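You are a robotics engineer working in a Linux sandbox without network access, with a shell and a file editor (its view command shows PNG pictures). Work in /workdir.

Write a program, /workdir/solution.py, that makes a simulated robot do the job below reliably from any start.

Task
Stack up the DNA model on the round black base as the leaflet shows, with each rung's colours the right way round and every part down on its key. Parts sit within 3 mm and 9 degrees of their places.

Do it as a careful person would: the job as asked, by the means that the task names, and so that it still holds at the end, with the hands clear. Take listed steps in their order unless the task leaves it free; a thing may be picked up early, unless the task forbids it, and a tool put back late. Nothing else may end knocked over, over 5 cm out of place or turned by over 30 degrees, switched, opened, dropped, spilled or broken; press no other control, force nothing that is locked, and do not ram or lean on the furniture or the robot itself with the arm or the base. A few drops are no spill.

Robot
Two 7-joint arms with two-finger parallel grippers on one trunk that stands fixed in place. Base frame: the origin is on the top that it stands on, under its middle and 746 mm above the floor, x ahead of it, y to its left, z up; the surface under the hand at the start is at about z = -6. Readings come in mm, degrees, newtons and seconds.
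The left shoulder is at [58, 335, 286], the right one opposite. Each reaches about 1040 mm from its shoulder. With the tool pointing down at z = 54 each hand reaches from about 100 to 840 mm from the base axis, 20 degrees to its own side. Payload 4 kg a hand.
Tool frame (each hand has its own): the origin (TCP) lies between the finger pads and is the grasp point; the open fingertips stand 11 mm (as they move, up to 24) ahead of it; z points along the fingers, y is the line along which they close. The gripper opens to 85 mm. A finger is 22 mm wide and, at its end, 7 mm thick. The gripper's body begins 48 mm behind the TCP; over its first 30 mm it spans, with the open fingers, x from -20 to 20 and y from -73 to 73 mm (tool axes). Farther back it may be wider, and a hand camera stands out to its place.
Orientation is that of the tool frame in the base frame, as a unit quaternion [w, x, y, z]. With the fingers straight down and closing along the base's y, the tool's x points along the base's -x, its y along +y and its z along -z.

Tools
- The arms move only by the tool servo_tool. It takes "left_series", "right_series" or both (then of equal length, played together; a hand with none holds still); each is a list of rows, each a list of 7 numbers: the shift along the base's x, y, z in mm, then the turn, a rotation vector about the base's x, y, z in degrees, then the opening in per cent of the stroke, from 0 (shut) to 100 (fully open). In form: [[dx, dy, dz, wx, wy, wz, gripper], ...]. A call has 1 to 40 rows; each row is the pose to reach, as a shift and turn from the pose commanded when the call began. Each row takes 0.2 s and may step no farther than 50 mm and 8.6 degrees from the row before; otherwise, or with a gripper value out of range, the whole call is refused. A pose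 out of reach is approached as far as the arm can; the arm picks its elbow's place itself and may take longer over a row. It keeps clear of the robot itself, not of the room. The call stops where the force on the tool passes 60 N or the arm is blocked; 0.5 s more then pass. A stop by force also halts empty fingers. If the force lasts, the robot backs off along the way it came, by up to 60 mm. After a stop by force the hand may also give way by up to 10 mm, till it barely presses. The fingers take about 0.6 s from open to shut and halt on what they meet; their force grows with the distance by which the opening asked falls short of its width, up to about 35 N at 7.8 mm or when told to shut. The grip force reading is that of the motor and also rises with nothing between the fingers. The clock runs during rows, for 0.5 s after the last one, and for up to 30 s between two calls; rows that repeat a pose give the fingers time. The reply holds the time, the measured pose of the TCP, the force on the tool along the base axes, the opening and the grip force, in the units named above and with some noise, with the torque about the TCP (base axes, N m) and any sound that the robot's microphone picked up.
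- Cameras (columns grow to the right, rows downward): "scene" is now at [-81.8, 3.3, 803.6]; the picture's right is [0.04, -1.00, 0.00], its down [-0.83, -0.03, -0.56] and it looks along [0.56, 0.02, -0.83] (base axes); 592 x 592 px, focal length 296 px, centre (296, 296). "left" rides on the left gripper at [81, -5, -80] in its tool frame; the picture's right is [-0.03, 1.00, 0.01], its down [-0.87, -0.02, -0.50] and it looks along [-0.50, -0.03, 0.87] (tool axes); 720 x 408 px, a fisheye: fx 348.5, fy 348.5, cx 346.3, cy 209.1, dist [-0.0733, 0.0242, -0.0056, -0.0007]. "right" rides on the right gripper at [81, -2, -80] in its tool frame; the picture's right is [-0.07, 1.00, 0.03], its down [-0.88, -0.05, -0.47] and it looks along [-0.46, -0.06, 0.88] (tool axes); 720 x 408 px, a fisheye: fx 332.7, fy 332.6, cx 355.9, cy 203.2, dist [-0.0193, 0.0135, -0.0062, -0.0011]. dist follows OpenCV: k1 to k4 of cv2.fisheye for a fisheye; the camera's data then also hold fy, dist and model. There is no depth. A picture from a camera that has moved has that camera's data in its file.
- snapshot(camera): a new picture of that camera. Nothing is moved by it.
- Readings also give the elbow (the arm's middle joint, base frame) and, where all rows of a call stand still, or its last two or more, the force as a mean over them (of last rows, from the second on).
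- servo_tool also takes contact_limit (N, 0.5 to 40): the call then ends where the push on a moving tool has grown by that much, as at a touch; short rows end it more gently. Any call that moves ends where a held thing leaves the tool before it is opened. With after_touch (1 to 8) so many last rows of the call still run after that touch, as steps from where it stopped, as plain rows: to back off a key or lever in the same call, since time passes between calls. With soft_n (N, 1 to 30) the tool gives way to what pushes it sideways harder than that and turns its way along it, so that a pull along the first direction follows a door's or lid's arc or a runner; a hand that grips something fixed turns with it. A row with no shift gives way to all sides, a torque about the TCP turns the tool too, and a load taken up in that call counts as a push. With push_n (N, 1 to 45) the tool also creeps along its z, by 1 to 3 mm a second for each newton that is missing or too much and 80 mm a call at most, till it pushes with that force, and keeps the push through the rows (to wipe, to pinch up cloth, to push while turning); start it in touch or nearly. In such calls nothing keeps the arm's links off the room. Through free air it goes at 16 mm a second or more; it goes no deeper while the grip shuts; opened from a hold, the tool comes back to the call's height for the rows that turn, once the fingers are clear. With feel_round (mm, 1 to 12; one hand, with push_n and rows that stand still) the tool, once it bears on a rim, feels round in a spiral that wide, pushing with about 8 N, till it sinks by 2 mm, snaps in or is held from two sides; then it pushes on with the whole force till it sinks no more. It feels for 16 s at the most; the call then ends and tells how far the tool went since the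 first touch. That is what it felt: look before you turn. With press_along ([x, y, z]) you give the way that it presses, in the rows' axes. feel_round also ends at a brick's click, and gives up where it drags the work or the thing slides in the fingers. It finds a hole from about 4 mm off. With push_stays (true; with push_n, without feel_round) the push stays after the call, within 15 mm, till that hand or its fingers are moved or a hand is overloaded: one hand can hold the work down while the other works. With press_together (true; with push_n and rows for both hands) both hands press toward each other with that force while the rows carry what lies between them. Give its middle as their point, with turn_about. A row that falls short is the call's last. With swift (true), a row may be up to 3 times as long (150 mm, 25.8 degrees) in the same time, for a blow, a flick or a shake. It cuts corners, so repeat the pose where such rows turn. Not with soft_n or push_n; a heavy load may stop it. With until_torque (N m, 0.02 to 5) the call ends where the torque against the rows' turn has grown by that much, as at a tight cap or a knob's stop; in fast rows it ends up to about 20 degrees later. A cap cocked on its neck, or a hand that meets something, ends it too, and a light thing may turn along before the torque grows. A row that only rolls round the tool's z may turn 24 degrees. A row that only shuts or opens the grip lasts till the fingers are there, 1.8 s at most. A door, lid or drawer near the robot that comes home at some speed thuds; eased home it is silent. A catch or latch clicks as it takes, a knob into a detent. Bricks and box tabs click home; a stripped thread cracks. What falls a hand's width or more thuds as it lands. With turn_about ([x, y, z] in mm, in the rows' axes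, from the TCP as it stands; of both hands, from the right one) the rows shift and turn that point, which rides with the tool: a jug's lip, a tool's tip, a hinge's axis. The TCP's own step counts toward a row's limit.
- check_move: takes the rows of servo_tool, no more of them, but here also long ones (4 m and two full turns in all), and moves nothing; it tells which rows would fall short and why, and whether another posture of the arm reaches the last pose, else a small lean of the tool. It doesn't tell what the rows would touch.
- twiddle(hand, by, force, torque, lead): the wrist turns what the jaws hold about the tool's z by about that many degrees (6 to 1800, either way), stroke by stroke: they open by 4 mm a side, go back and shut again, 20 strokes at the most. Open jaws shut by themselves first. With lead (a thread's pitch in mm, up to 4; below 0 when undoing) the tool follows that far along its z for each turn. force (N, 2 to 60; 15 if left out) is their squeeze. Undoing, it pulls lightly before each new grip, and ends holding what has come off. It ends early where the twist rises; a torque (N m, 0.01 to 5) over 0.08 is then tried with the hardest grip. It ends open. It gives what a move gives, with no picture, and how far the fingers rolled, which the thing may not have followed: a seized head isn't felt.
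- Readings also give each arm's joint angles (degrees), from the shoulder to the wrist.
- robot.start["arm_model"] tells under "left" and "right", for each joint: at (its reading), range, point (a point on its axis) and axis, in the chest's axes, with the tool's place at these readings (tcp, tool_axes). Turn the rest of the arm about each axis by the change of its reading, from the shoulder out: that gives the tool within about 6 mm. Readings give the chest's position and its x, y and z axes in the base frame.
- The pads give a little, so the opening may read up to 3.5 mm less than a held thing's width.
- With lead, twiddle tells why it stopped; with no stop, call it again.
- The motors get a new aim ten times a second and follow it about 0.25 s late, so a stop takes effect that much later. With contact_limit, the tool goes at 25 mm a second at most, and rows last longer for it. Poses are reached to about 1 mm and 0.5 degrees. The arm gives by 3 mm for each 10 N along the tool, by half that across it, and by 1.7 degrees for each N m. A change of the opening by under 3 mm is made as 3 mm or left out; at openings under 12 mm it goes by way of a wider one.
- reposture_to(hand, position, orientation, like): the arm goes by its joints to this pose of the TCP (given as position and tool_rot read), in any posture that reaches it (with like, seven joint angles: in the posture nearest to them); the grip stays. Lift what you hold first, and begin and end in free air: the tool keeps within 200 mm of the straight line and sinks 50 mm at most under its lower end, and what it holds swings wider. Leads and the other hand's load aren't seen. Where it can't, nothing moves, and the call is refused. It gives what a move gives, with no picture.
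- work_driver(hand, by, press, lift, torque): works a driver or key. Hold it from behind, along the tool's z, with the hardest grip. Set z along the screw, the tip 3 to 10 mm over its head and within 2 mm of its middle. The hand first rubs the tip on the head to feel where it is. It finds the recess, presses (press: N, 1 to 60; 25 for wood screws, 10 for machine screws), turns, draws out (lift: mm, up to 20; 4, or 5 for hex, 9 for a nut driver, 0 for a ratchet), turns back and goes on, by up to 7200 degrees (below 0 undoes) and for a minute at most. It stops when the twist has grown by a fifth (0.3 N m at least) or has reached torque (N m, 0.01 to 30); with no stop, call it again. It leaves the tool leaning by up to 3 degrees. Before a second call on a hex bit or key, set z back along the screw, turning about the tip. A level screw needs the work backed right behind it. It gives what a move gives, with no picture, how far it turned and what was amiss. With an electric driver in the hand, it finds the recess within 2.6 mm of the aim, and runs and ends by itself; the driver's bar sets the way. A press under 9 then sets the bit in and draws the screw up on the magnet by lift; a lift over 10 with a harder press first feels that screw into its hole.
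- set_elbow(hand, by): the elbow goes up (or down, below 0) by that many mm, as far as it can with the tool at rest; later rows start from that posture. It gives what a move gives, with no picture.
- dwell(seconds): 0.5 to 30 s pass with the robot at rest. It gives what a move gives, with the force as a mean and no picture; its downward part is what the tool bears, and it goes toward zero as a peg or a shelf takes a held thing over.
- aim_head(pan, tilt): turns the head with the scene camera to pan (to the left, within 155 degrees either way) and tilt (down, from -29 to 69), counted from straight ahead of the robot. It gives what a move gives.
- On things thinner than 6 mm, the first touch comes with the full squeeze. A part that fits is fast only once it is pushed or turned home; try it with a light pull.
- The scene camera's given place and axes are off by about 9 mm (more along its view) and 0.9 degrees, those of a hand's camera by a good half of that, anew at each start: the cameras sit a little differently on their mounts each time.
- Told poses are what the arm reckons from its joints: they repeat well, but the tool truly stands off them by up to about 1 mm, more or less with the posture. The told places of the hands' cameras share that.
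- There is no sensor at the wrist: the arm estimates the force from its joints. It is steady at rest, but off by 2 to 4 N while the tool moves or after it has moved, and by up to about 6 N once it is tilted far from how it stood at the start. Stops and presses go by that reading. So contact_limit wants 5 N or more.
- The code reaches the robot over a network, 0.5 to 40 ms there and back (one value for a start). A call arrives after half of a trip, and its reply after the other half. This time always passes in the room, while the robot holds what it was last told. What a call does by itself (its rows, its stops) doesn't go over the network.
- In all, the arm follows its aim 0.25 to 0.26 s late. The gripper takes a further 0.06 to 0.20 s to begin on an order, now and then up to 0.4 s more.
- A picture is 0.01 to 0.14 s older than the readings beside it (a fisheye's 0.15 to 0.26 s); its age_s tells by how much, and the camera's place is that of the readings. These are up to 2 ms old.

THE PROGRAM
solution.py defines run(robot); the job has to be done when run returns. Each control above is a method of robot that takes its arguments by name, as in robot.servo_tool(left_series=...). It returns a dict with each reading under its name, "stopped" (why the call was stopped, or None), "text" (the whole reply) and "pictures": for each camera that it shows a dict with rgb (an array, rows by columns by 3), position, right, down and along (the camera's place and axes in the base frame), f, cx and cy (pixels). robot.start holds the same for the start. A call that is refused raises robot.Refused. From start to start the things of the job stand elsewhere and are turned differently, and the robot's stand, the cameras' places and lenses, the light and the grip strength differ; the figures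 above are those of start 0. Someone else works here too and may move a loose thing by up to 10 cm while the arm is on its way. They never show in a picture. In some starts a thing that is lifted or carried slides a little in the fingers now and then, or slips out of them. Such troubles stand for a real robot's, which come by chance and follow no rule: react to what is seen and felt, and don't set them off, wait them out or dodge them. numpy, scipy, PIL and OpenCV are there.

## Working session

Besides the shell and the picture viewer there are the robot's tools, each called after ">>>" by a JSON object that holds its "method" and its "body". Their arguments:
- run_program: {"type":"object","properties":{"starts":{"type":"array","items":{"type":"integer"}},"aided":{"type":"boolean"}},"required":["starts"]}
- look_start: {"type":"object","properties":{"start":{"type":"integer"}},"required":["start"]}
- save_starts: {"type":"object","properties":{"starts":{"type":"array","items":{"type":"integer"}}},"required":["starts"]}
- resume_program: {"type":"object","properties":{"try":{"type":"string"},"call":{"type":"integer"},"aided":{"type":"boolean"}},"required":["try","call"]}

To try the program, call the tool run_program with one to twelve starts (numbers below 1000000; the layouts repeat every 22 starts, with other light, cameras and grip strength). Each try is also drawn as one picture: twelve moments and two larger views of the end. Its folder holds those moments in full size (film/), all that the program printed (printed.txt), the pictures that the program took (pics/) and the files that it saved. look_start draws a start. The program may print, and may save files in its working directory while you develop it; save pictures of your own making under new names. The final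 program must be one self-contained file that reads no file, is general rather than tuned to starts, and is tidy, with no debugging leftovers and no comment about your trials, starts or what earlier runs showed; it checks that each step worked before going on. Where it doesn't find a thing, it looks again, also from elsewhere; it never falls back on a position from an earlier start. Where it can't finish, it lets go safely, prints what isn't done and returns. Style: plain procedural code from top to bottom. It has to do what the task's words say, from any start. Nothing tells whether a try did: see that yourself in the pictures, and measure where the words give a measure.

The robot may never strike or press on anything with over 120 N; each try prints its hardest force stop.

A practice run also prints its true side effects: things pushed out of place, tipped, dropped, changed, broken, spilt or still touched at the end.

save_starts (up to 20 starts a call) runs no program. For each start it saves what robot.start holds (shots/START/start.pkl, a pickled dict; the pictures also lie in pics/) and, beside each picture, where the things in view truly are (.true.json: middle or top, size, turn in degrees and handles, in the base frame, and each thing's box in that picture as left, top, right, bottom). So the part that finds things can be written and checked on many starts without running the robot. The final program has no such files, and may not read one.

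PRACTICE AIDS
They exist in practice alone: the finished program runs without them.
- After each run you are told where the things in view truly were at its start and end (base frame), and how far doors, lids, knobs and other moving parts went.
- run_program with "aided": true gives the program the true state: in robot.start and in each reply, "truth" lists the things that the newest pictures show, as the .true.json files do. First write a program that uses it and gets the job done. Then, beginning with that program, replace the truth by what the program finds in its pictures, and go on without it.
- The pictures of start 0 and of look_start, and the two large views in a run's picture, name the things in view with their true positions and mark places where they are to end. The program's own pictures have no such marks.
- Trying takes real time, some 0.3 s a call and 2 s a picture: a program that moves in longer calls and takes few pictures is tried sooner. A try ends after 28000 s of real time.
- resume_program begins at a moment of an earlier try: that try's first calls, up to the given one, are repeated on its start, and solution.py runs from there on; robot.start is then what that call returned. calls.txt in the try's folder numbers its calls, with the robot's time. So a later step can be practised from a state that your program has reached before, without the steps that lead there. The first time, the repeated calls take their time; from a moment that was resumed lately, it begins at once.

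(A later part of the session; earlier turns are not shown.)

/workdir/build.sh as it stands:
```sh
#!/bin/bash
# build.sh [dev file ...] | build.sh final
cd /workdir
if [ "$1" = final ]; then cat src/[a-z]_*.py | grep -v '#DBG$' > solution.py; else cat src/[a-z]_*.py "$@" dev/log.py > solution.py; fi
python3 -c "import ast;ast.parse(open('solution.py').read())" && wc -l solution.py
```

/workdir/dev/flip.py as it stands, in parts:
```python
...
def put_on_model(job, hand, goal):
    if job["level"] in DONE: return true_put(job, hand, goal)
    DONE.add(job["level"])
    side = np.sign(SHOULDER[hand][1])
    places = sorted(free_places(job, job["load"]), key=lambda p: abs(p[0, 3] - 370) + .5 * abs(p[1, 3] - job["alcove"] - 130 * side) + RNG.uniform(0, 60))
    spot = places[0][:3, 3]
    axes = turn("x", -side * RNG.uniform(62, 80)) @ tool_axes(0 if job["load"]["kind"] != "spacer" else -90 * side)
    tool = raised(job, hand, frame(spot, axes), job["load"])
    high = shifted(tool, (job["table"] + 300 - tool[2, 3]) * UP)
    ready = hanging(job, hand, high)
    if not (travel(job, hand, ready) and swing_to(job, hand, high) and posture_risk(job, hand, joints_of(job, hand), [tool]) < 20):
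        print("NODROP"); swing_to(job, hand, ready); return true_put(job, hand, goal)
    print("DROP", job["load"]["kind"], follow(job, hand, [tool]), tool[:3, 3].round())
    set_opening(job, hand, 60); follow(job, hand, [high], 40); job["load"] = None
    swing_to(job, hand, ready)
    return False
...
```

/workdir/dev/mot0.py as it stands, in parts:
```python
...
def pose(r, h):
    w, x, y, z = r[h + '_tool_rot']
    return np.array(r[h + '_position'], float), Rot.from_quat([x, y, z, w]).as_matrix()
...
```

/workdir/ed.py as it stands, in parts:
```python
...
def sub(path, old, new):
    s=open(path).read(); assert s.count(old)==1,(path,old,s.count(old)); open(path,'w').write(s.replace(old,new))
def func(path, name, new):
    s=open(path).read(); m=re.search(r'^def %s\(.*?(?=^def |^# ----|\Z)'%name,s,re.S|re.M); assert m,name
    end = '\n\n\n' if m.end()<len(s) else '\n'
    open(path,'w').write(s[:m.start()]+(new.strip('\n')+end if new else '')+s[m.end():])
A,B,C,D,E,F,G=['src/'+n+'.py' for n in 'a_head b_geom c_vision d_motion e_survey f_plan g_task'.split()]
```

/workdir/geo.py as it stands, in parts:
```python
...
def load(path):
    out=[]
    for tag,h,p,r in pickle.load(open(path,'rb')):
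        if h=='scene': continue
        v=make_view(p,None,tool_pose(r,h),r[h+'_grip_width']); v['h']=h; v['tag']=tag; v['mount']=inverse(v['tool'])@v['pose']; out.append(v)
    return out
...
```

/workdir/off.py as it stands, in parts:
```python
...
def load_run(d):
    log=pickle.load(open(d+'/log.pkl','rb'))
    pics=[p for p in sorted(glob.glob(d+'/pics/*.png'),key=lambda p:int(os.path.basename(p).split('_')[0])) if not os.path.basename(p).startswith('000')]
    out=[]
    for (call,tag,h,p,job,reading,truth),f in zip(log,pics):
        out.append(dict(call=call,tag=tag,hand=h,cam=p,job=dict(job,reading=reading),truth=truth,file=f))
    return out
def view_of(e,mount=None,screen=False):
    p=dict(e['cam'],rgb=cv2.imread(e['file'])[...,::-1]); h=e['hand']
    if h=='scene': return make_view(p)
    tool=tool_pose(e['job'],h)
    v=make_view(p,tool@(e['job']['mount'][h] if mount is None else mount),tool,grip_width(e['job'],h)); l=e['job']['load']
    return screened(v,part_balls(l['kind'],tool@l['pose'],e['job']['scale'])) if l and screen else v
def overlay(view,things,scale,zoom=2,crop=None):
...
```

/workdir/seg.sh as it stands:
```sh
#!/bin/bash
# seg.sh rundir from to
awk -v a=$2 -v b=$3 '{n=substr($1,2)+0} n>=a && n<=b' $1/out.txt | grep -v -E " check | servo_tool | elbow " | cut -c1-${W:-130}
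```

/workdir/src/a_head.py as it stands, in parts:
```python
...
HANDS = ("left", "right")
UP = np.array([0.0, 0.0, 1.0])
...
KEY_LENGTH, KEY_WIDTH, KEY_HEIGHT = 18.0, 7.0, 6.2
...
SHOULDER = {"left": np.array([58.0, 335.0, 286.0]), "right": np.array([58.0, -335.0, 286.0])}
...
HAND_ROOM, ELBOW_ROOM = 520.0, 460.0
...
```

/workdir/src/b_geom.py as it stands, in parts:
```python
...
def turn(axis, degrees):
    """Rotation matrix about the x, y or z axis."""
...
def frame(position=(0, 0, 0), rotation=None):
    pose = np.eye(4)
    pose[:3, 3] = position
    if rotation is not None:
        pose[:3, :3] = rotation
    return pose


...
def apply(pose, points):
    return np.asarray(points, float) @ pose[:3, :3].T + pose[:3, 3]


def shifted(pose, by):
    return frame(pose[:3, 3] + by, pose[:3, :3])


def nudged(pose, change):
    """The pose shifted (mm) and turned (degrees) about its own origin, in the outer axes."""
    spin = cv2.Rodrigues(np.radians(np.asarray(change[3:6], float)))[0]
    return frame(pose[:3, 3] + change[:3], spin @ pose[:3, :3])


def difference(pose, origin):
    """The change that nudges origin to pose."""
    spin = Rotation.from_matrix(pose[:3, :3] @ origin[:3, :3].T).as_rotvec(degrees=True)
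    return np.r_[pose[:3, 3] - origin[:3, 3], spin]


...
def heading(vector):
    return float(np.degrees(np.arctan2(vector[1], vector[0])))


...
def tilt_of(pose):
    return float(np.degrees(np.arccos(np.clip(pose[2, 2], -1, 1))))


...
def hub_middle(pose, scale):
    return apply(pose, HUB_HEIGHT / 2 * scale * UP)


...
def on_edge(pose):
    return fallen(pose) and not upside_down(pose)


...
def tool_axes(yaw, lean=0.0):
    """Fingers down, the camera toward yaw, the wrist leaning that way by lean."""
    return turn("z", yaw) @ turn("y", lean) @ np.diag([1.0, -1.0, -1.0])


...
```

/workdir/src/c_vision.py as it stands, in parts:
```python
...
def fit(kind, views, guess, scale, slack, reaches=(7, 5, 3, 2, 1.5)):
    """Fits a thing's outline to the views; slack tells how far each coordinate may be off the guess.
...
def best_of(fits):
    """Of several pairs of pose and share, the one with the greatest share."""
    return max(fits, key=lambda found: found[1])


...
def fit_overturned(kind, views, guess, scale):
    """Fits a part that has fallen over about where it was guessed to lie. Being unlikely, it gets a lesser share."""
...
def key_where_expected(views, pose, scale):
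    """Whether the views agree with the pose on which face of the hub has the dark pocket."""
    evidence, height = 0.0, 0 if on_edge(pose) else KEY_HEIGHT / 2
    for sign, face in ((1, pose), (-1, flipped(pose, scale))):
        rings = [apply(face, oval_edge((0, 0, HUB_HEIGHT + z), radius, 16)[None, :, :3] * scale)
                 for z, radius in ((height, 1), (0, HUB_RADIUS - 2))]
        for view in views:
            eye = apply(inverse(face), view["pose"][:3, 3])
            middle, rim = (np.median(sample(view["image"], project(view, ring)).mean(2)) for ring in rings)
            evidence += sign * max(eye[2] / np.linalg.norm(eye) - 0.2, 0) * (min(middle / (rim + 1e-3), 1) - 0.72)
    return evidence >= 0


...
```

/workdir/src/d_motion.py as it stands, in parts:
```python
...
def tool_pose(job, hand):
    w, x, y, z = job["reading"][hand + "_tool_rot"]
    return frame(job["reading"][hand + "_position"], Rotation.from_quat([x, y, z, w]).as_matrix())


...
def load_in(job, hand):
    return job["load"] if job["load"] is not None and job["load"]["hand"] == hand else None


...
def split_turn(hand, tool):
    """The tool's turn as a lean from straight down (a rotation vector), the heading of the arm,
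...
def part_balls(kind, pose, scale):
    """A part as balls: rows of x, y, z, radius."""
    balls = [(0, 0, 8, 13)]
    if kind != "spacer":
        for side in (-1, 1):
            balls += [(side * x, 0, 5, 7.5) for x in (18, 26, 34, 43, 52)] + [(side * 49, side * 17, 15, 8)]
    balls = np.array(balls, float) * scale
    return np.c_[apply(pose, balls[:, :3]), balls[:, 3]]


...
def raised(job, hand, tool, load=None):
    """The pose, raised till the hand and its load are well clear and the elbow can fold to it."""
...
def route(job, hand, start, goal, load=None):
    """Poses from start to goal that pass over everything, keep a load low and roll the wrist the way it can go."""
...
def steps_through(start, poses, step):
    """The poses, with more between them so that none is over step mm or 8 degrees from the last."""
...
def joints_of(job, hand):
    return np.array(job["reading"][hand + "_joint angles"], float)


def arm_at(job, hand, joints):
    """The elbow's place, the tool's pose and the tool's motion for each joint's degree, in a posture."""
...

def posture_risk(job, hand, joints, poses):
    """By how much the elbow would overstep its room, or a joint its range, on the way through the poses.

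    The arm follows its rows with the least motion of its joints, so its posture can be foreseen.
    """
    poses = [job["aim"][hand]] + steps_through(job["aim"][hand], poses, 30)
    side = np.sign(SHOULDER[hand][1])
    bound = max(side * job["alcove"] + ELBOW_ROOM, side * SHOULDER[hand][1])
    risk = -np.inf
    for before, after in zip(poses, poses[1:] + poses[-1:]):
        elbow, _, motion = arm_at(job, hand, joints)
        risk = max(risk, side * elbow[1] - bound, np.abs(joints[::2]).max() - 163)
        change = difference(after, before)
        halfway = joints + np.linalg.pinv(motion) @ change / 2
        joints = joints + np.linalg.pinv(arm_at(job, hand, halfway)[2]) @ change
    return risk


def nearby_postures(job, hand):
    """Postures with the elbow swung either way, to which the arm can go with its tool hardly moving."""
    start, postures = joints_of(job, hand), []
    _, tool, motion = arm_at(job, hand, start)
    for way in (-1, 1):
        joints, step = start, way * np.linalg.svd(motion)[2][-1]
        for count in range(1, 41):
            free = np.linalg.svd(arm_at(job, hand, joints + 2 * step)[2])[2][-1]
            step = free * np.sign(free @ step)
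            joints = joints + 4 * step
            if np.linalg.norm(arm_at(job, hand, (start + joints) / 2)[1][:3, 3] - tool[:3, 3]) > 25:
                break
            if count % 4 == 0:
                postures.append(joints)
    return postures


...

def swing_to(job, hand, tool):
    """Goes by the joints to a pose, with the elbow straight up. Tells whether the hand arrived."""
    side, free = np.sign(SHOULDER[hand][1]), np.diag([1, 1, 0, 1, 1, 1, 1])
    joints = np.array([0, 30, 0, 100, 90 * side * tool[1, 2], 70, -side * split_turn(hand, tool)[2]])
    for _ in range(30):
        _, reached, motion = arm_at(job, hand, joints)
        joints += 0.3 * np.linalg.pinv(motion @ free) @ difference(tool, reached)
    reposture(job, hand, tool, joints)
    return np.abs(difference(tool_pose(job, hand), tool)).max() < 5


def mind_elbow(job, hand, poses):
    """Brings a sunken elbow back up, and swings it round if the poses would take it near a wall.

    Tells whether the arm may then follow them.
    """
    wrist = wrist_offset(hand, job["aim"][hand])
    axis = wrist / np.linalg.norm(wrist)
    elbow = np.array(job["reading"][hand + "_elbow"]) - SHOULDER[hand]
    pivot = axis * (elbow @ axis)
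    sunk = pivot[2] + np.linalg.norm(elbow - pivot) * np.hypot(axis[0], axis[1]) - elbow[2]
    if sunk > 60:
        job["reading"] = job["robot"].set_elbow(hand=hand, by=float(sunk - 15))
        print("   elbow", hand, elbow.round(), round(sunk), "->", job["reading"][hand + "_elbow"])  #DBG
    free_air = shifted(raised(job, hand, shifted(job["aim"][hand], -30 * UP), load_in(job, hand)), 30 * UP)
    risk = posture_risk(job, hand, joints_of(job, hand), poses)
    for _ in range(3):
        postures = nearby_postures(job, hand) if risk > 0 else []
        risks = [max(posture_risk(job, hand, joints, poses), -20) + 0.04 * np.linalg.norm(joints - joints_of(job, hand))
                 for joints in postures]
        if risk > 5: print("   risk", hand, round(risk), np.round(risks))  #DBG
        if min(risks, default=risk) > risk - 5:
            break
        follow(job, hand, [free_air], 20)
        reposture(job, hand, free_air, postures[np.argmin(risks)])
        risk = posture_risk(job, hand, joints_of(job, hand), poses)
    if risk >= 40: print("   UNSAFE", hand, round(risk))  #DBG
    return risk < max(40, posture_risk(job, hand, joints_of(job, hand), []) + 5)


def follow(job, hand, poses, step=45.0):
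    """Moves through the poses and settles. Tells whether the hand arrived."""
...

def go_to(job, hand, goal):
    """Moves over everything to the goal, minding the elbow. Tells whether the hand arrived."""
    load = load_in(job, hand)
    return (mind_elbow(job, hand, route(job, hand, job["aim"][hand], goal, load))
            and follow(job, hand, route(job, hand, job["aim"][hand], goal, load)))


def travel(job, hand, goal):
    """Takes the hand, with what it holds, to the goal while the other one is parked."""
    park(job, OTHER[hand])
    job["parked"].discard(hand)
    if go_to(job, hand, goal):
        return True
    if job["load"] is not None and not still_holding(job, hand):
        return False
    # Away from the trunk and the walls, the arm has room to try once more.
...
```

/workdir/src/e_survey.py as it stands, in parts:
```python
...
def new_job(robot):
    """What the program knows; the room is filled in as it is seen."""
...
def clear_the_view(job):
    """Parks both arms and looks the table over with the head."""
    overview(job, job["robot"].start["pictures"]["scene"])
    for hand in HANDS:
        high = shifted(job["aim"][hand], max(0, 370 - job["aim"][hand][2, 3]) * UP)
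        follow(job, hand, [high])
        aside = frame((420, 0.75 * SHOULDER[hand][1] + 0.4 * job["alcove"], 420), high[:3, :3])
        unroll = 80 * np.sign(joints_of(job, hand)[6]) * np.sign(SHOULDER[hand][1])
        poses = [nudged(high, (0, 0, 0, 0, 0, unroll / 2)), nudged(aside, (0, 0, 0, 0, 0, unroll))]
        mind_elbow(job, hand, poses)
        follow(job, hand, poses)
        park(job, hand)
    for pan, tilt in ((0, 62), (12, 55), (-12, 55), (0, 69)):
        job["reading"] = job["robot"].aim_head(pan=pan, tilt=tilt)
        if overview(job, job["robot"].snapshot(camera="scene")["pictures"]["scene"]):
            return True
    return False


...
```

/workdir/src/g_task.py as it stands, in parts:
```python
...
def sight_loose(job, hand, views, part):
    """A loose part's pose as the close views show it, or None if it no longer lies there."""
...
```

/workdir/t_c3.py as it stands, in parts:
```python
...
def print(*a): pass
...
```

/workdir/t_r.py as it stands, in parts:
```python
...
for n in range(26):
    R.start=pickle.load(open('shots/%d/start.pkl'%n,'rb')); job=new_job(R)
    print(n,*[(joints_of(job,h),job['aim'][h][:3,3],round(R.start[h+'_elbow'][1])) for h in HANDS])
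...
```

```bash
cd /workdir && for d in 014_start111 014_start103 018_start12 013_start12 016_start210; do echo $d; head -12 runs/$d/out.txt | grep -v "mount\|touch\|sheet" | cut -c1-230 | head -6; head -12 runs/$d/calls.txt | tr '\n' ';'; echo; done; python3 - <<'EOF'
import glob,pickle,numpy as np
for d in sorted(glob.glob('/workdir/runs/01[2-8]*')):
    L=pickle.load(open(d+'/log.pkl','rb'))
    q=np.array([L[0][5][h+'_joint angles'] for h in ('left','right')])
    if np.abs(q[:,::2]).max()>40: print(d,q.round())
EOF
```

```text
014_start111
@31    reposture left [ 30.  14.  49.  50. -18.  95.  11.] [158.0, 282.9, 692.0] -> [ 3. 10.  5. 58. -2. 87.  2.] [134.8, 332.1, 699.9] 5.1 None
@72    survey 0 15 False
@72 LEVEL 0 green 134.6
@77   loose green right [277.  -99.1  -0.6] 173.8 tilt 1.1 0.84
@78   plan right True False -14 lean 0
@80   grip [ 0.1  0.4 -0.6 -0.2  0.1  0.1] None
1 2.5 s servo_tool;2 5.4 s servo_tool;3 9.3 s servo_tool;4 10.8 s servo_tool;5 13.9 s servo_tool;6 17.9 s servo_tool;7 18.9 s aim_head;8 18.9 s snapshot;9 24.8 s servo_tool;10 24.8 s snapshot;11 27.6 s servo_tool;12 27.6 s snapshot;
014_start103
@71    survey 0 15 False
@71 LEVEL 0 green 130.6
@76   loose green right [ 303.2 -128.9    1.5] 177.4 tilt 1.1 0.87
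@77   plan right True False -10 lean 0
@79   grip [-0.3 -0.3 -0.6  0.2 -0.3  0. ] None
@85   hand [ 0.4   0.12  0.44 -0.04] 0.78 24.1
1 2.1 s servo_tool;2 5.0 s servo_tool;3 9.0 s servo_tool;4 10.3 s servo_tool;5 13.3 s servo_tool;6 17.2 s servo_tool;7 18.3 s aim_head;8 18.3 s snapshot;9 24.0 s servo_tool;10 24.0 s snapshot;11 26.8 s servo_tool;12 26.8 s snapshot;
018_start12
@5    elbow right [172. 217. 321.] 102 -> [114.2, -229.0, 690.8]
@8    reposture right [-158.  -16. -135.   48.  -19.   96.   13.] [164.1, -270.2, 689.0] -> [-2. 10. -1. 58.  0. 87.  0.] [134.8, -337.0, 699.9] 1.0 None
@73    survey 0 15 False
@73 LEVEL 0 green 139.9
@77   loose green right [ 245.  -108.2    8.6] 165.8 tilt 0.9 0.92
@79   grip [ 0.4  0.1  0.3 -0.1  0.1 -0.1] None
1 2.0 s servo_tool;2 5.5 s servo_tool;3 9.5 s servo_tool;4 10.8 s servo_tool;5 12.7 s set_elbow;6 15.9 s servo_tool;7 19.8 s servo_tool;8 27.5 s reposture_to;9 28.5 s aim_head;10 28.5 s snapshot;11 34.5 s servo_tool;12 34.5 s snapshot;
013_start12
@5    elbow right [172. 217. 321.] 102 -> [114.2, -230.0, 690.8]
@8    reposture right [-157.  -16. -134.   48.  -19.   96.   13.] [162.1, -270.0, 690.0] -> [-1. 10.  0. 58. -0. 87.  1.] [136.1, -336.1, 700.1] 3.1 None
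@69    survey 0 15 False
@69 LEVEL 0 green 137.2
@74   loose green right [ 245.4 -109.4    8.6] 165.7 tilt 1.0 0.88
@75   plan right True False -15 lean 0
1 1.9 s servo_tool;2 5.5 s servo_tool;3 9.4 s servo_tool;4 10.7 s servo_tool;5 12.6 s set_elbow;6 15.8 s servo_tool;7 19.8 s servo_tool;8 27.4 s reposture_to;9 28.5 s aim_head;10 28.5 s snapshot;11 34.4 s servo_tool;12 34.5 s snapshot;
016_start210
@73    survey 0 15 False
@73 LEVEL 0 green 131.8
@78   loose green right [ 244.3 -106.3    7.3] 166.1 tilt 0.9 0.91
@79   plan right True False -15 lean 0
@81   grip [ 0.2 -0.   0.2 -0.   0.  -0. ] None
@87   hand [-0.08 -0.01 -0.01  0.35] 0.66 23.7
1 1.8 s servo_tool;2 5.2 s servo_tool;3 9.1 s servo_tool;4 10.4 s servo_tool;5 13.6 s servo_tool;6 17.5 s servo_tool;7 18.6 s aim_head;8 18.6 s snapshot;9 24.2 s servo_tool;10 24.2 s snapshot;11 27.1 s servo_tool;12 27.1 s snapshot;
/workdir/runs/012_start11 [[ 28.  14.  46.  50. -16.  95.  10.]
 [ 22.  13.  36.  50. -12.  94.   8.]]
/workdir/runs/012_start14 [[ 28.  14.  46.  51. -16.  94.  10.]
 [ 20.  13.  32.  50. -11.  94.   7.]]
/workdir/runs/012_start17 [[ 28.  14.  46.  50. -17.  95.  10.]
 [ 20.  12.  32.  50. -10.  94.   7.]]
/workdir/runs/012_start19 [[ 28.  14.  46.  50. -16.  95.  10.]
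 [ 19.  13.  31.  50. -11.  94.   7.]]
/workdir/runs/012_start21 [[ 28.  14.  46.  50. -16.  95.  10.]
 [ 21.  13.  34.  50. -12.  94.   8.]]
/workdir/runs/012_start3 [[ 28.  14.  46.  50. -16.  95.  10.]
 [ 15.  12.  25.  50.  -8.  94.   5.]]
/workdir/runs/012_start5 [[ 28.  14.  46.  51. -16.  95.  10.]
 [ 17.  13.  28.  50. -10.  94.   6.]]
/workdir/runs/012_start9 [[ 28.  14.  46.  50. -16.  95.  10.]
 [ 20.  13.  33.  50. -12.  94.   8.]]
/workdir/runs/013_start11 [[  1.  12.   3.  49.  -2.  94.   1.]
 [ 26.  14.  41.  50. -14.  95.   9.]]
/workdir/runs/014_start105 [[-16.  14. -24.  49.   8.  94.  -4.]
 [ 26.  13.  40.  50. -14.  94.   9.]]
/workdir/runs/014_start20 [[ -1.  12.   0.  49.  -0.  94.   1.]
 [ 26.  14.  42.  50. -15.  95.   9.]]
/workdir/runs/015_start20 [[ -1.  12.   0.  50.  -0.  93.   1.]
 [ 28.  14.  45.  50. -16.  95.  10.]]
/workdir/runs/016_start202 [[ 15.  12.  24.  50.  -8.  94.   6.]
 [ 25.  14.  41.  50. -15.  95.   9.]]
/workdir/runs/016_start205 [[ 14.  12.  23.  50.  -8.  94.   5.]
 [ 24.  13.  40.  50. -14.  95.   9.]]
```

```bash
cd /workdir && cat ed.py && cat > e8.py <<'EOF'
from ed import *
func(D,'posture_risk','''def safe_steps(job, hand, joints, poses):
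    """How many of the poses the arm can follow from a posture before its elbow sinks or nears a wall.

    The arm follows its rows with the least motion of its joints, so its posture can be foreseen.
    """
    side = np.sign(SHOULDER[hand][1])
    bound = max(side * job["alcove"] + ELBOW_ROOM, side * SHOULDER[hand][1] + 15)
    for count, (before, after) in enumerate(zip([job["aim"][hand]] + poses, poses)):
        change = difference(after, before)
        halfway = joints + np.linalg.pinv(arm_at(job, hand, joints)[2]) @ change / 2
        joints = joints + np.linalg.pinv(arm_at(job, hand, halfway)[2]) @ change
        if side * arm_at(job, hand, joints)[0][1] > bound or abs(joints[2]) > 65 or abs(joints[6]) > 165:
            return count
    return len(poses)
''')
func(D,'nearby_postures','''def posture_for(job, hand, tool, swivel):
    """The joints that reach a pose with the upper arm rolled by swivel; at zero the elbow is straight up."""
    side, free = np.sign(SHOULDER[hand][1]), np.diag([1, 1, 0, 1, 1, 1, 1])
    _, outward, roll = split_turn(hand, tool)
    joints = np.array([swivel - side * outward, 30, swivel, 100, 90 * side * tool[1, 2], 70, -side * roll])
    for _ in range(30):
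        _, reached, motion = arm_at(job, hand, joints)
        joints += 0.3 * np.linalg.pinv(motion @ free) @ difference(tool, reached)
    return joints
''')
func(D,'reposture','')
func(D,'swing_to','''def swing_to(job, hand, tool, swivel=0):
    """Goes by the joints to a pose. Tells whether the hand arrived."""
    x, y, z, w = map(float, Rotation.from_matrix(tool[:3, :3]).as_quat())
    was = joints_of(job, hand).round(), job["reading"][hand + "_elbow"]  #DBG
    try:
        job["reading"] = job["robot"].reposture_to(hand=hand, position=tool[:3, 3].tolist(), orientation=[w, x, y, z],
                                                   like=posture_for(job, hand, tool, swivel).tolist())
    except job["robot"].Refused:
        print("   REFUSED", hand, *was, posture_for(job, hand, tool, swivel).round(), __import__("sys").exc_info()[1])  #DBG
        return False
    job["aim"][hand] = tool_pose(job, hand)
    print("   reposture", hand, *was, "->", swivel, joints_of(job, hand).round(), job["reading"][hand + "_elbow"], job["reading"]["stopped"])  #DBG
    return not job["reading"]["stopped"]
''')
func(D,'mind_elbow','''def mind_elbow(job, hand, poses):
    """Swings the elbow, in free air and with the tool hardly moving, if the arm can then follow more of the poses."""
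    aim, joints = job["aim"][hand], joints_of(job, hand)
    best, most = None, safe_steps(job, hand, joints, poses)
    for swivel in (0, 15, -15, 30, -30, 45, -45):
        if most == len(poses):
            break
        posture = posture_for(job, hand, aim, swivel)
        stray = np.linalg.norm(arm_at(job, hand, (joints + posture) / 2)[1][:3, 3] - aim[:3, 3])
        count = safe_steps(job, hand, posture, poses)
        if stray < 28 and count > most:
            best, most = swivel, count
    if best is not None:
        free_air = shifted(raised(job, hand, shifted(aim, -30 * UP), load_in(job, hand)), 30 * UP)
        follow(job, hand, [free_air], 20)
        swing_to(job, hand, free_air, best)
''')
func(D,'go_to','''def go_to(job, hand, goal):
    """Moves over everything to the goal, in stages if the elbow would stray. Tells whether the hand arrived."""
    load = load_in(job, hand)
    for _ in range(6):
        mind_elbow(job, hand, steps_through(job["aim"][hand], route(job, hand, job["aim"][hand], goal, load), 45))
        poses = steps_through(job["aim"][hand], route(job, hand, job["aim"][hand], goal, load), 45)
        count = safe_steps(job, hand, joints_of(job, hand), poses)
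        if count < len(poses): print("   stage", hand, count, len(poses), joints_of(job, hand).round())  #DBG
        if count and not follow(job, hand, poses[:count]):
            return False
        if count == len(poses):
            return True
    print("   UNSAFE", hand, goal[:3, 3].round())  #DBG
    return False
''')
func(D,'park','''def parking_pose(job, hand):
    place = SHOULDER[hand] + (500, 0, 250)
    place[1] = np.clip(place[1], job["alcove"] - ELBOW_ROOM + 30, job["alcove"] + ELBOW_ROOM - 30)
    return frame(place, tool_axes(heading(place - SHOULDER[hand]), -25))


def park(job, hand):
    """Lifts an arm out of the other one's way, with its wrist in mid range."""
    if hand not in job["parked"] and not go_to(job, hand, parking_pose(job, hand)):
        unwind(job, hand)
    job["parked"].add(hand)


def unwind(job, hand):
    """Parks an arm from any posture: with the elbow up and over the shoulder, its joints can turn freely."""
    job["reading"] = job["robot"].set_elbow(hand=hand, by=200.0)
    print("   elbow", hand, joints_of(job, hand).round(), job["reading"][hand + "_elbow"])  #DBG
    start = job["aim"][hand] = tool_pose(job, hand)
    outward = turn("z", split_turn(hand, start)[1])[:, 0]
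    high = frame(SHOULDER[hand] + 350 * outward + 120 * UP, start[:3, :3])
    follow(job, hand, [frame((*start[:2, 3], high[2, 3]), start[:3, :3]), high])
    swing_to(job, hand, parking_pose(job, hand))
''')
sub(E,'''        high = shifted(job["aim"][hand], max(0, 370 - job["aim"][hand][2, 3]) * UP)
        follow(job, hand, [high])
        aside = frame((420, 0.75 * SHOULDER[hand][1] + 0.4 * job["alcove"], 420), high[:3, :3])
        unroll = 80 * np.sign(joints_of(job, hand)[6]) * np.sign(SHOULDER[hand][1])
        poses = [nudged(high, (0, 0, 0, 0, 0, unroll / 2)), nudged(aside, (0, 0, 0, 0, 0, unroll))]
        mind_elbow(job, hand, poses)
        follow(job, hand, poses)
        park(job, hand)
''','''        unwind(job, hand)
        park(job, hand)
''')
EOF
python3 e8.py; grep -n "^def \|^$" src/d_motion.py | sed -n '/safe_steps/,/follow/p' | head -30
cat > t_fake.py <<'EOF'
# replays the snapshot poses of a run on a kinematic fake robot
import off
from off import *
import sys,time
np.set_printoptions(suppress=True,linewidth=200,precision=1)
class Fake:
    class Refused(Exception): pass
    def __init__(s,st): s.start=st; s.q={h:np.array(st[h+'_joint angles']) for h in HANDS}; s.reset()
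    def reset(s): s.worst=dict.fromkeys(HANDS,0); s.n=0; s.dev=0; s.sink=0; s.low=999
    def note(s,h,q):
        e=arm_at(s.job,h,q)[0]; s.worst[h]=max(s.worst[h],round(abs(e[1]-s.job['alcove']))); s.low=min(s.low,round(e[2]))
    def read(s):
        r={'stopped':None,'text':''}
        for h in HANDS:
            x,y,z,w=Rotation.from_matrix(s.T[h][:3,:3]).as_quat()
            r.update({h+'_position':s.T[h][:3,3],h+'_tool_rot':[w,x,y,z],h+'_joint angles':s.q[h],h+'_elbow':arm_at(s.job,h,s.q[h])[0].round()})
        return r
    def servo_tool(s,**k):
        h=list(k)[0][:-7]; T0=s.T[h]
        for row in k[h+'_series']:
            T=nudged(T0,np.array(row[:6]))
            for i in range(4):
                e,p,J=arm_at(s.job,h,s.q[h]); s.q[h]=s.q[h]+np.linalg.pinv(J)@difference(T,p)/(4-i)
            s.T[h]=T; s.note(h,s.q[h])
        return s.read()
    def set_elbow(s,hand,by):
        q=s.q[hand]
        for i in range(200):
            e,p,J=arm_at(s.job,hand,q); v=np.linalg.svd(J)[2][-1]; c=np.linalg.pinv(J)@difference(s.T[hand],p)
            n=max((q+c+2*v,q+c-2*v,q+c),key=lambda q:arm_at(s.job,hand,q)[0][2])
            if np.abs(n[::2]).max()>170: break
            q=n; s.note(hand,q)
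        s.q[hand]=q; return s.read()
    def reposture_to(s,hand,position,orientation,like):
        s.n+=1; q=np.array(like); w,x,y,z=orientation; T=frame(position,Rotation.from_quat([x,y,z,w]).as_matrix())
        assert np.abs(difference(T,arm_at(s.job,hand,q)[1])).max()<1,(q,T)
        a,b=s.T[hand][:3,3],T[:3,3]; line=np.linspace(a,b,50)
        for f in np.linspace(0,1,9):
            m=s.q[hand]*(1-f)+f*q; s.note(hand,m); p=arm_at(s.job,hand,m)[1][:3,3]
            s.dev=max(s.dev,round(np.linalg.norm(line-p,axis=1).min())); s.sink=max(s.sink,round(min(a[2],b[2])-p[2]))
        s.q[hand]=q; s.T[hand]=T; return s.read()
    def aim_head(s,**k): raise StopIteration
OUT=[]
off.print=print if os.environ.get('V') else lambda *a:OUT.append(a[0].strip())
for d in sys.argv[1:]:
    n=int(d.split('start')[-1]); F=Fake(pickle.load(open('shots/%d/start.pkl'%(n if os.path.exists('shots/%d'%n) else n%22),'rb'))); job=F.job=new_job(F); F.T=dict(job['aim']); t=time.time(); OUT.clear()
    try: clear_the_view(job)
    except StopIteration: pass
    first=list(F.worst.values()),F.n,F.dev,F.sink; F.reset()
    for e in load_run(d) if 'start' in d else []:
        if e['hand']!='scene': job['level']=e['job']['level']; travel(job,e['hand'],tool_pose(e['job'],e['hand']))
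    print(d,'alcove',round(job['alcove']),[round(abs(F.start[h+'_elbow'][1]-job['alcove'])) for h in HANDS],first,'|',list(F.worst.values()),'n',F.n,'dev',F.dev,F.sink,'low',F.low,'stages',OUT.count('stage'),'unsafe',OUT.count('UNSAFE'),round(time.time()-t),flush=True)
EOF
python3 t_fake.py $(seq 0 25) | cut -d'|' -f1
```

```text
import re
def sub(path, old, new):
    s=open(path).read(); assert s.count(old)==1,(path,old,s.count(old)); open(path,'w').write(s.replace(old,new))
def func(path, name, new):
    s=open(path).read(); m=re.search(r'^def %s\(.*?(?=^def |^# ----|\Z)'%name,s,re.S|re.M); assert m,name
    end = '\n\n\n' if m.end()<len(s) else '\n'
    open(path,'w').write(s[:m.start()]+(new.strip('\n')+end if new else '')+s[m.end():])
A,B,C,D,E,F,G=['src/'+n+'.py' for n in 'a_head b_geom c_vision d_motion e_survey f_plan g_task'.split()]
152:def safe_steps(job, hand, joints, poses):
154:
166:
167:
168:def posture_for(job, hand, tool, swivel):
177:
178:
179:def swing_to(job, hand, tool, swivel=0):
192:
193:
194:def mind_elbow(job, hand, poses):
210:
211:
212:def follow(job, hand, poses, step=45.0):
0 alcove -10 [462, 387] ([459, 383], 2, 15, 0) 
1 alcove 26 [513, 336] ([511, 363], 2, 41, 0) 
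2 alcove 78 [231, 524] ([259, 520], 2, 30, 0) 
3 alcove 152 [108, 414] ([205, 480], 2, 36, 0) 
4 alcove 32 [307, 215] ([320, 369], 2, 57, 0) 
5 alcove 26 [214, 267] ([328, 363], 2, 47, 0) 
6 alcove 142 [285, 428] ([281, 471], 2, 26, 0) 
7 alcove 74 [185, 300] ([282, 411], 2, 49, 0) 
8 alcove 32 [387, 467] ([384, 464], 2, 13, 0) 
9 alcove 120 [241, 327] ([258, 453], 2, 48, 0) 
10 alcove 40 [296, 240] ([311, 377], 2, 52, 0) 
11 alcove 108 [226, 299] ([233, 443], 2, 55, 0) 
12 alcove 4 [200, 106] ([333, 368], 2, 60, 0) 
13 alcove 34 [303, 381] ([303, 378], 2, 24, 0) 
14 alcove 88 [252, 305] ([312, 425], 2, 50, 0) 
15 alcove 8 [84, 247] ([355, 345], 2, 58, 0) 
16 alcove 36 [294, 271] ([353, 373], 2, 47, 0) 
17 alcove 124 [245, 341] ([278, 456], 2, 47, 0) 
18 alcove -32 [349, 385] ([369, 382], 2, 29, 0) 
19 alcove 172 [184, 389] ([219, 496], 2, 39, 0) 
20 alcove 102 [272, 275] ([320, 438], 2, 57, 0) 
21 alcove 90 [309, 302] ([345, 427], 2, 50, 0) 
22 alcove -14 [452, 352] ([448, 350], 2, 22, 0) 
23 alcove 28 [265, 327] ([315, 365], 2, 39, 0) 
24 alcove 68 [274, 422] ([272, 420], 2, 22, 0) 
25 alcove 154 [356, 418] ([353, 481], 2, 36, 0) 
```

```bash
cd /workdir && sed -i 's/side \* SHOULDER\[hand\]\[1\] + 15)/side * SHOULDER[hand][1] + 10)/' src/d_motion.py && (python3 t_fake.py runs/013_start3 runs/013_start19 runs/013_start6 runs/013_start11 runs/013_start4 runs/016_start207 runs/018_start3 > o1.txt 2>&1 & python3 t_fake.py runs/014_start10 runs/014_start18 runs/016_start20[0-5] > o2.txt 2>&1; wait); cat o1.txt o2.txt; for d in runs/013_start{3,19,6,11,4} runs/016_start20[0-5]; do echo -n "$(grep -c '  reposture ' $d/out.txt) "; done
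```

```text
runs/013_start3 alcove 152 [108, 414] ([205, 480], 2, 36, 0) | [380, 495] n 4 dev 24 17 low 433 stages 0 unsafe 0 10
runs/013_start19 alcove 172 [184, 389] ([219, 496], 2, 39, 0) | [268, 513] n 3 dev 6 3 low 420 stages 0 unsafe 0 10
runs/013_start6 alcove 142 [285, 428] ([281, 471], 2, 26, 0) | [258, 483] n 8 dev 27 19 low 415 stages 0 unsafe 0 22
runs/013_start11 alcove 108 [226, 299] ([233, 443], 2, 55, 0) | [310, 456] n 5 dev 23 13 low 482 stages 0 unsafe 0 14
runs/013_start4 alcove 32 [307, 215] ([320, 369], 2, 57, 0) | [372, 375] n 1 dev 6 0 low 425 stages 0 unsafe 0 7
runs/016_start207 alcove 120 [241, 327] ([258, 453], 2, 48, 0) | [365, 465] n 23 dev 25 10 low 403 stages 0 unsafe 0 24
runs/018_start3 alcove 152 [108, 414] ([205, 480], 2, 36, 0) | [280, 496] n 13 dev 14 10 low 490 stages 0 unsafe 0 10
runs/014_start10 alcove 40 [296, 240] ([311, 377], 2, 52, 0) | [350, 376] n 0 dev 0 0 low 438 stages 0 unsafe 0 10
runs/014_start18 alcove -32 [349, 385] ([369, 382], 2, 29, 0) | [407, 342] n 2 dev 14 10 low 366 stages 0 unsafe 0 15
runs/016_start200 alcove 78 [231, 524] ([259, 520], 2, 30, 0) | [333, 431] n 3 dev 23 19 low 435 stages 0 unsafe 0 15
runs/016_start201 alcove 152 [108, 414] ([205, 480], 2, 36, 0) | [279, 490] n 6 dev 18 13 low 442 stages 0 unsafe 0 11
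runs/016_start202 alcove 32 [307, 215] ([320, 369], 2, 57, 0) | [314, 375] n 1 dev 10 7 low 480 stages 0 unsafe 0 6
runs/016_start203 alcove 26 [214, 267] ([328, 363], 2, 47, 0) | [339, 411] n 5 dev 14 11 low 479 stages 0 unsafe 0 20
runs/016_start204 alcove 142 [285, 428] ([281, 471], 2, 26, 0) | [285, 479] n 2 dev 16 8 low 415 stages 0 unsafe 0 17
runs/016_start205 alcove 74 [185, 300] ([282, 411], 2, 49, 0) | [368, 429] n 2 dev 8 6 low 457 stages 0 unsafe 0 10
3 3 12 3 2 0 5 1 7 5 1 
```

```bash
cd /workdir && cat t_loose.py && python3 t_loose.py runs/018_start* 2>&1 | cut -c1-200 | tail -50
```

```text
# sight_loose on logged close-ups against truth
from t_ov import *
n=0
for d in sys.argv[1:]:
    L=load_run(d); o=[]
    for a,b in zip(L,L[1:]):
        if a['tag'][:3]==b['tag'][:3]==['look','stereo_pair','measure_loose'] and b['call']-a['call']<=2:
            views=[view_of(a),view_of(b)]
            mid=(apply(views[0]['tool'],(0,0,24))+apply(views[1]['tool'],(0,0,24)))/2
            p=min(a['job']['parts'],key=lambda p:np.linalg.norm(p['pose'][:2,3]-mid[:2]))
            ts=[t for t in b['truth'] if kind_of(t)==p['kind'] and np.linalg.norm(np.array(t['centre'][:2])-p['pose'][:2,3])<14]
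            pose=sight_loose(a['job'],a['hand'],views,p); n+=1
            if (pose is None)!=(not ts) or ts and (abs(tilt_of(pose)-ts[0]['tilt'])>6 or ts[0]['tilt']>50): o.append((b['call'],p['kind'],pose is not None and round(tilt_of(pose)),ts and ts[0]['tilt']))
    if o: print(d,o,flush=True)
print(n)
runs/018_start0 [(127, 'green', 150, 149), (240, 'spacer', 179, 180), (390, 'spacer', 148, 149)]
runs/018_start12 [(125, 'green', 179, 180), (223, 'spacer', 148, 149)]
runs/018_start3 [(137, 'green', 151, 149), (240, 'spacer', 31, 149), (394, 'blue', 150, 149), (445, 'blue', 0, 180), (530, 'blue', 179, 180), (581, 'spacer', 150, 149)]
runs/018_start9 [(205, 'spacer', 163, 149), (217, 'spacer', 148, 149)]
44
```

```bash
cd /workdir && cat > t_r.py <<'EOF'
from t_ov import *
tiles=[]
for d,call in (('018_start3',240),('018_start3',445),('018_start9',205)):
    L=load_run('runs/'+d); k=[e['call'] for e in L].index(call); a,b=L[k-1],L[k]; s=a['job']['scale']
    views=[view_of(a),view_of(b)]
    mid=(apply(views[0]['tool'],(0,0,24))+apply(views[1]['tool'],(0,0,24)))/2
    p=min(a['job']['parts'],key=lambda p:np.linalg.norm(p['pose'][:2,3]-mid[:2]))
    pose=sight_loose(a['job'],a['hand'],views,p)
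    print(call,tilt_of(pose),hub_middle(pose,s),a['job']['table'],key_where_expected(views,pose,s),fit(p['kind'],views,pose,s,(3,3,3,3,3,3))[1],[(tilt_of(q),h) for q,h in [fit_overturned(p['kind'],views,pose,s)]])
    tiles+=[cv2.resize(overlay(v,[(p['kind'],pose)],s,2,(hub_middle(pose,s),50 if p['kind']=='spacer' else 130)),(300,300)) for v in views]
cv2.imwrite('v/a.png',np.vstack([np.hstack(tiles[i::2]) for i in (0,1)]))
EOF
python3 t_r.py
```

```text
240 30.9308500740694 [411.61 206.94   9.93] -2.5236395899468906 True 0.9430987701623043 [(148.74640661135751, 0.9013990647864043)]
445 7.36525144532748e-05 [391.05 135.33  11.31] -2.5236395899468906 False 0.7247952659274002 [(179.16770959735734, 0.7350498124863668)]
205 163.258287632368 [ 390.13 -159.22    4.12] -6.63907699773092 True 0.704133611173602 [(149.27400783718167, 0.8617647058823529)]
```

View /workdir/v/a.png

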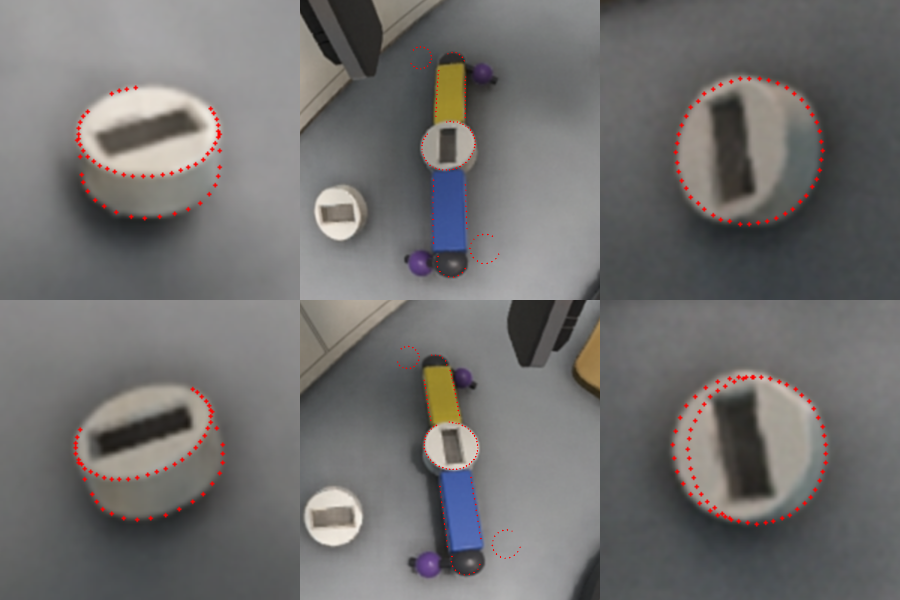

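```bash
cd /workdir && cat > e9.py <<'EOF'
from ed import *
sub(C,'''    evidence, height = 0.0, 0 if on_edge(pose) else KEY_HEIGHT / 2''','''    evidence, height = 0.0, 0 if 26 < tilt_of(pose) < 154 else KEY_HEIGHT / 2''')
sub(G,'''    if kind != "spacer":
        pose, share = best_of([(pose, share), fit_overturned(kind, views, pose, scale)])
''','''    doubt = 0.0 if key_where_expected(views, pose, scale) else 0.08
    if kind != "spacer" or doubt:
        pose, share = best_of([(pose, share - doubt), fit_overturned(kind, views, pose, scale)])
''')
EOF
python3 e9.py; (python3 t_loose.py runs/018_start* runs/017* runs/016* > o1.txt 2>&1 & python3 t_loose.py runs/014* runs/013* > o2.txt 2>&1; wait); cat o1.txt o2.txt | cut -c1-400
```

```text
runs/018_start0 [(127, 'green', 150, 149), (240, 'spacer', 179, 180), (390, 'spacer', 148, 149)]
runs/018_start12 [(125, 'green', 179, 180), (223, 'spacer', 148, 149)]
runs/018_start3 [(137, 'green', 151, 149), (240, 'spacer', 149, 149), (394, 'blue', 150, 149), (445, 'blue', 180, 180), (530, 'blue', 179, 180), (581, 'spacer', 150, 149)]
runs/018_start9 [(205, 'spacer', 163, 149), (217, 'spacer', 148, 149)]
runs/017_start0 [(123, 'green', 150, 149), (246, 'spacer', 148, 149), (468, 'spacer', 92, 90)]
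runs/017_start9 [(334, 'spacer', 149, 149), (412, 'spacer', 179, [])]
runs/016_start201 [(412, 'spacer', 12, 0)]
runs/016_start203 [(385, 'spacer', 179, 180), (616, 'spacer', 179, 180)]
runs/016_start206 [(476, 'spacer', 148, 149), (481, 'spacer', 149, 149), (495, 'spacer', 180, 180), (556, 'spacer', 177, 180), (617, 'spacer', 177, []), (696, 'spacer', 179, 180)]
273
runs/014_start102 [(430, 'spacer', 153, 30)]
382
```

```bash
cd /workdir && sed -i "s/for d,call in (.*/for d,call in (('016_start201',412),('014_start102',430),('018_start9',205)):/" t_r.py && python3 t_r.py; ./seg.sh runs/016_start201 405 440 | cut -c1-160;  ./seg.sh runs/014_start102 428 440 | cut -c1-160
```

```text
412 12.356725776155328 [383.68 274.18   2.14] -1.7869707279700353 True 0.875 [(149.17550504852034, 0.40059688562979356)]
430 152.84835768663066 [ 155.6  -242.24    4.89] -6.010696935176345 True 0.8004375111260458 [(152.64223453352145, 0.7370653203321594)]
205 163.258287632368 [ 390.13 -159.22    4.12] -6.63907699773092 True 0.704133611173602 [(149.27400783718167, 0.8617647058823529)]
@407   sits [ 0.9  -0.68 -0.27  0.26  0.13 -1.54] 0.27 0.81
@407 LEVEL 13 spacer 622.5
@412   loose spacer right [382.6 274.2  -2.7] -18.6 tilt 12.4 0.9
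@418   loose spacer left [385.5 273.9  -1.3] -18.3 tilt 1.3 0.91
@423   loose spacer left [385.3 274.1  -1.5] -18.6 tilt 2.0 0.81
@424   plan left False True 175 lean 0
@426   grip [ 0.6 -0.3  0.6  0.   0.2 -0.2] None
@430   laid [-0.1 -0.1 -0.3 -0.1  0.  -0. ] [340. 312.   6.]
@432 LEVEL 13 spacer 687.3
@437   loose spacer left [340.  311.8   6.2] 89.3 tilt 2.9 0.91
@438   plan left True False 0 lean 0
@440   grip [ 0.3  0.4  0.1 -0.2  0.2  0.1] None
@430   loose spacer left [ 156.  -240.     0.5] 86.8 tilt 27.2 0.85
@431   plan left False False 187 lean 24
@433   grip [ 0.4  0.3  0.1 -0.1  0.2  0.2] None
@437   laid [-0.7 -0.7  1.9  0.  -0.1  0. ] [ 190. -197.    2.]
@439 LEVEL 11 spacer 688.8
```

View /workdir/v/a.png

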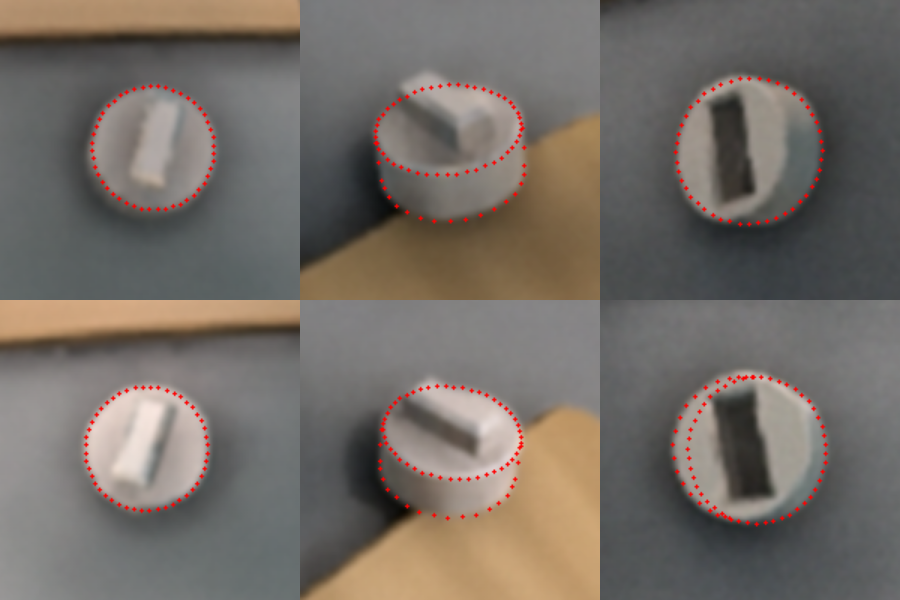

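```bash
cd /workdir && python3 - <<'EOF'
from ed import *
sub(C,'''    evidence, height = 0.0, 0 if 26 < tilt_of(pose) < 154 else KEY_HEIGHT / 2''','''    evidence, height = 0.0, 0 if on_edge(pose) else KEY_HEIGHT / 2''')
EOF
sed -i 's/posture_risk(job, hand, joints_of(job, hand), \[tool\]) < 20/safe_steps(job, hand, joints_of(job, hand), steps_through(high, [tool], 30)) == len(steps_through(high, [tool], 30)) and abs(high[1, 3] - job["alcove"]) < 110/; s/job\["alcove"\] - 130 \* side/job["alcove"] - 70 * side/' dev/flip.py; grep -n "posture_risk\|nearby_postures\|reposture(" src/* dev/*; ./build.sh; cat odd.py; cat acc.py
```

```text
2015 solution.py
import sys,re
for d in sys.argv[1:]:
    out=[]; prev=''; last=None
    for l in open(d+'/out.txt'):
        w=l.split()
        if len(w)<2: continue
        k=w[1]; t=re.sub(r'\s+',' ',l.strip()).replace('[ ','[').replace(' ]',']')
        if k=='LEVEL':
            lev='L'+w[2]+w[3][0]; continue
        if k in('check','elbow','mount','sheet','touch','The','reposture','risk') or k=='servo_tool' and 'leant' not in l: continue
        if k=='inspect' and prev and not prev.startswith('sits'): out.append('(after %s)'%prev[:70])
        prev=t.split(' ',1)[1]
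        if k=='plan' and w[3]=='True' or k=='loose' and float(w[-1])>.6 and float(w[-2])<40 or k=='grip' and w[-1]=='None' or k in('base','top') and float(w[-1])>.43 or k=='lower' and '(0, 0, 4)' in l or k=='hand' or k=='sits' and (float(w[-1])>.55 or last=='inspect' and float(w[-1])<.5) or k=='survey' and w[2]=='0' and w[-1]=='False' or k=='laid': last=k; prev=prev if k in('hand','loose','grip') else ''; hand=t if k=='hand' else ''; continue
        last=k; prev=''
        if k=='inspect': t='insp'+w[-1]
        if k=='plan': t='%s %s%s%s/%s'%(w[0],w[8] if len(w)>8 else 'D','K'*(w[4]=='True'),w[5],w[7])
        if k=='lower': t='v'+w[7]
        if k=='SLIPPED': t=lev+' '+hand+' SLIPPED'
        out.append(t[:100])
    print(d.split('/')[-1],' | '.join(out))
# acc.py rundirs: true offset of each stacked part from the base's axis, from the last snapshots (aided runs)
import sys,pickle,numpy as np
for d in sys.argv[1:]:
    L=pickle.load(open(d+'/log.pkl','rb'))
    base=None; parts={}
    for e in L:
        for t in e[6] or []:
            if t['name']=='helix base': base=t
    for e in L[-6:]:
        for t in e[6] or []:
            if ('rung' in t['name'] or 'spacer' in t['name']) and np.hypot(*(np.array(t['centre'][:2])-base['centre'][:2]))<8: parts[round(t['centre'][2])]=t
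    o=[]; k=0
    for z in sorted(parts):
        t=parts[z]; dx,dy=np.array(t['centre'][:2])-base['centre'][:2]
        o.append('%s%d,%d/%d'%('' if 'rung' in t['name'] else 's',dx,dy,(t['yaw']-base['yaw']+18)%36-18))
    print(d[5:],' '.join(o))
```

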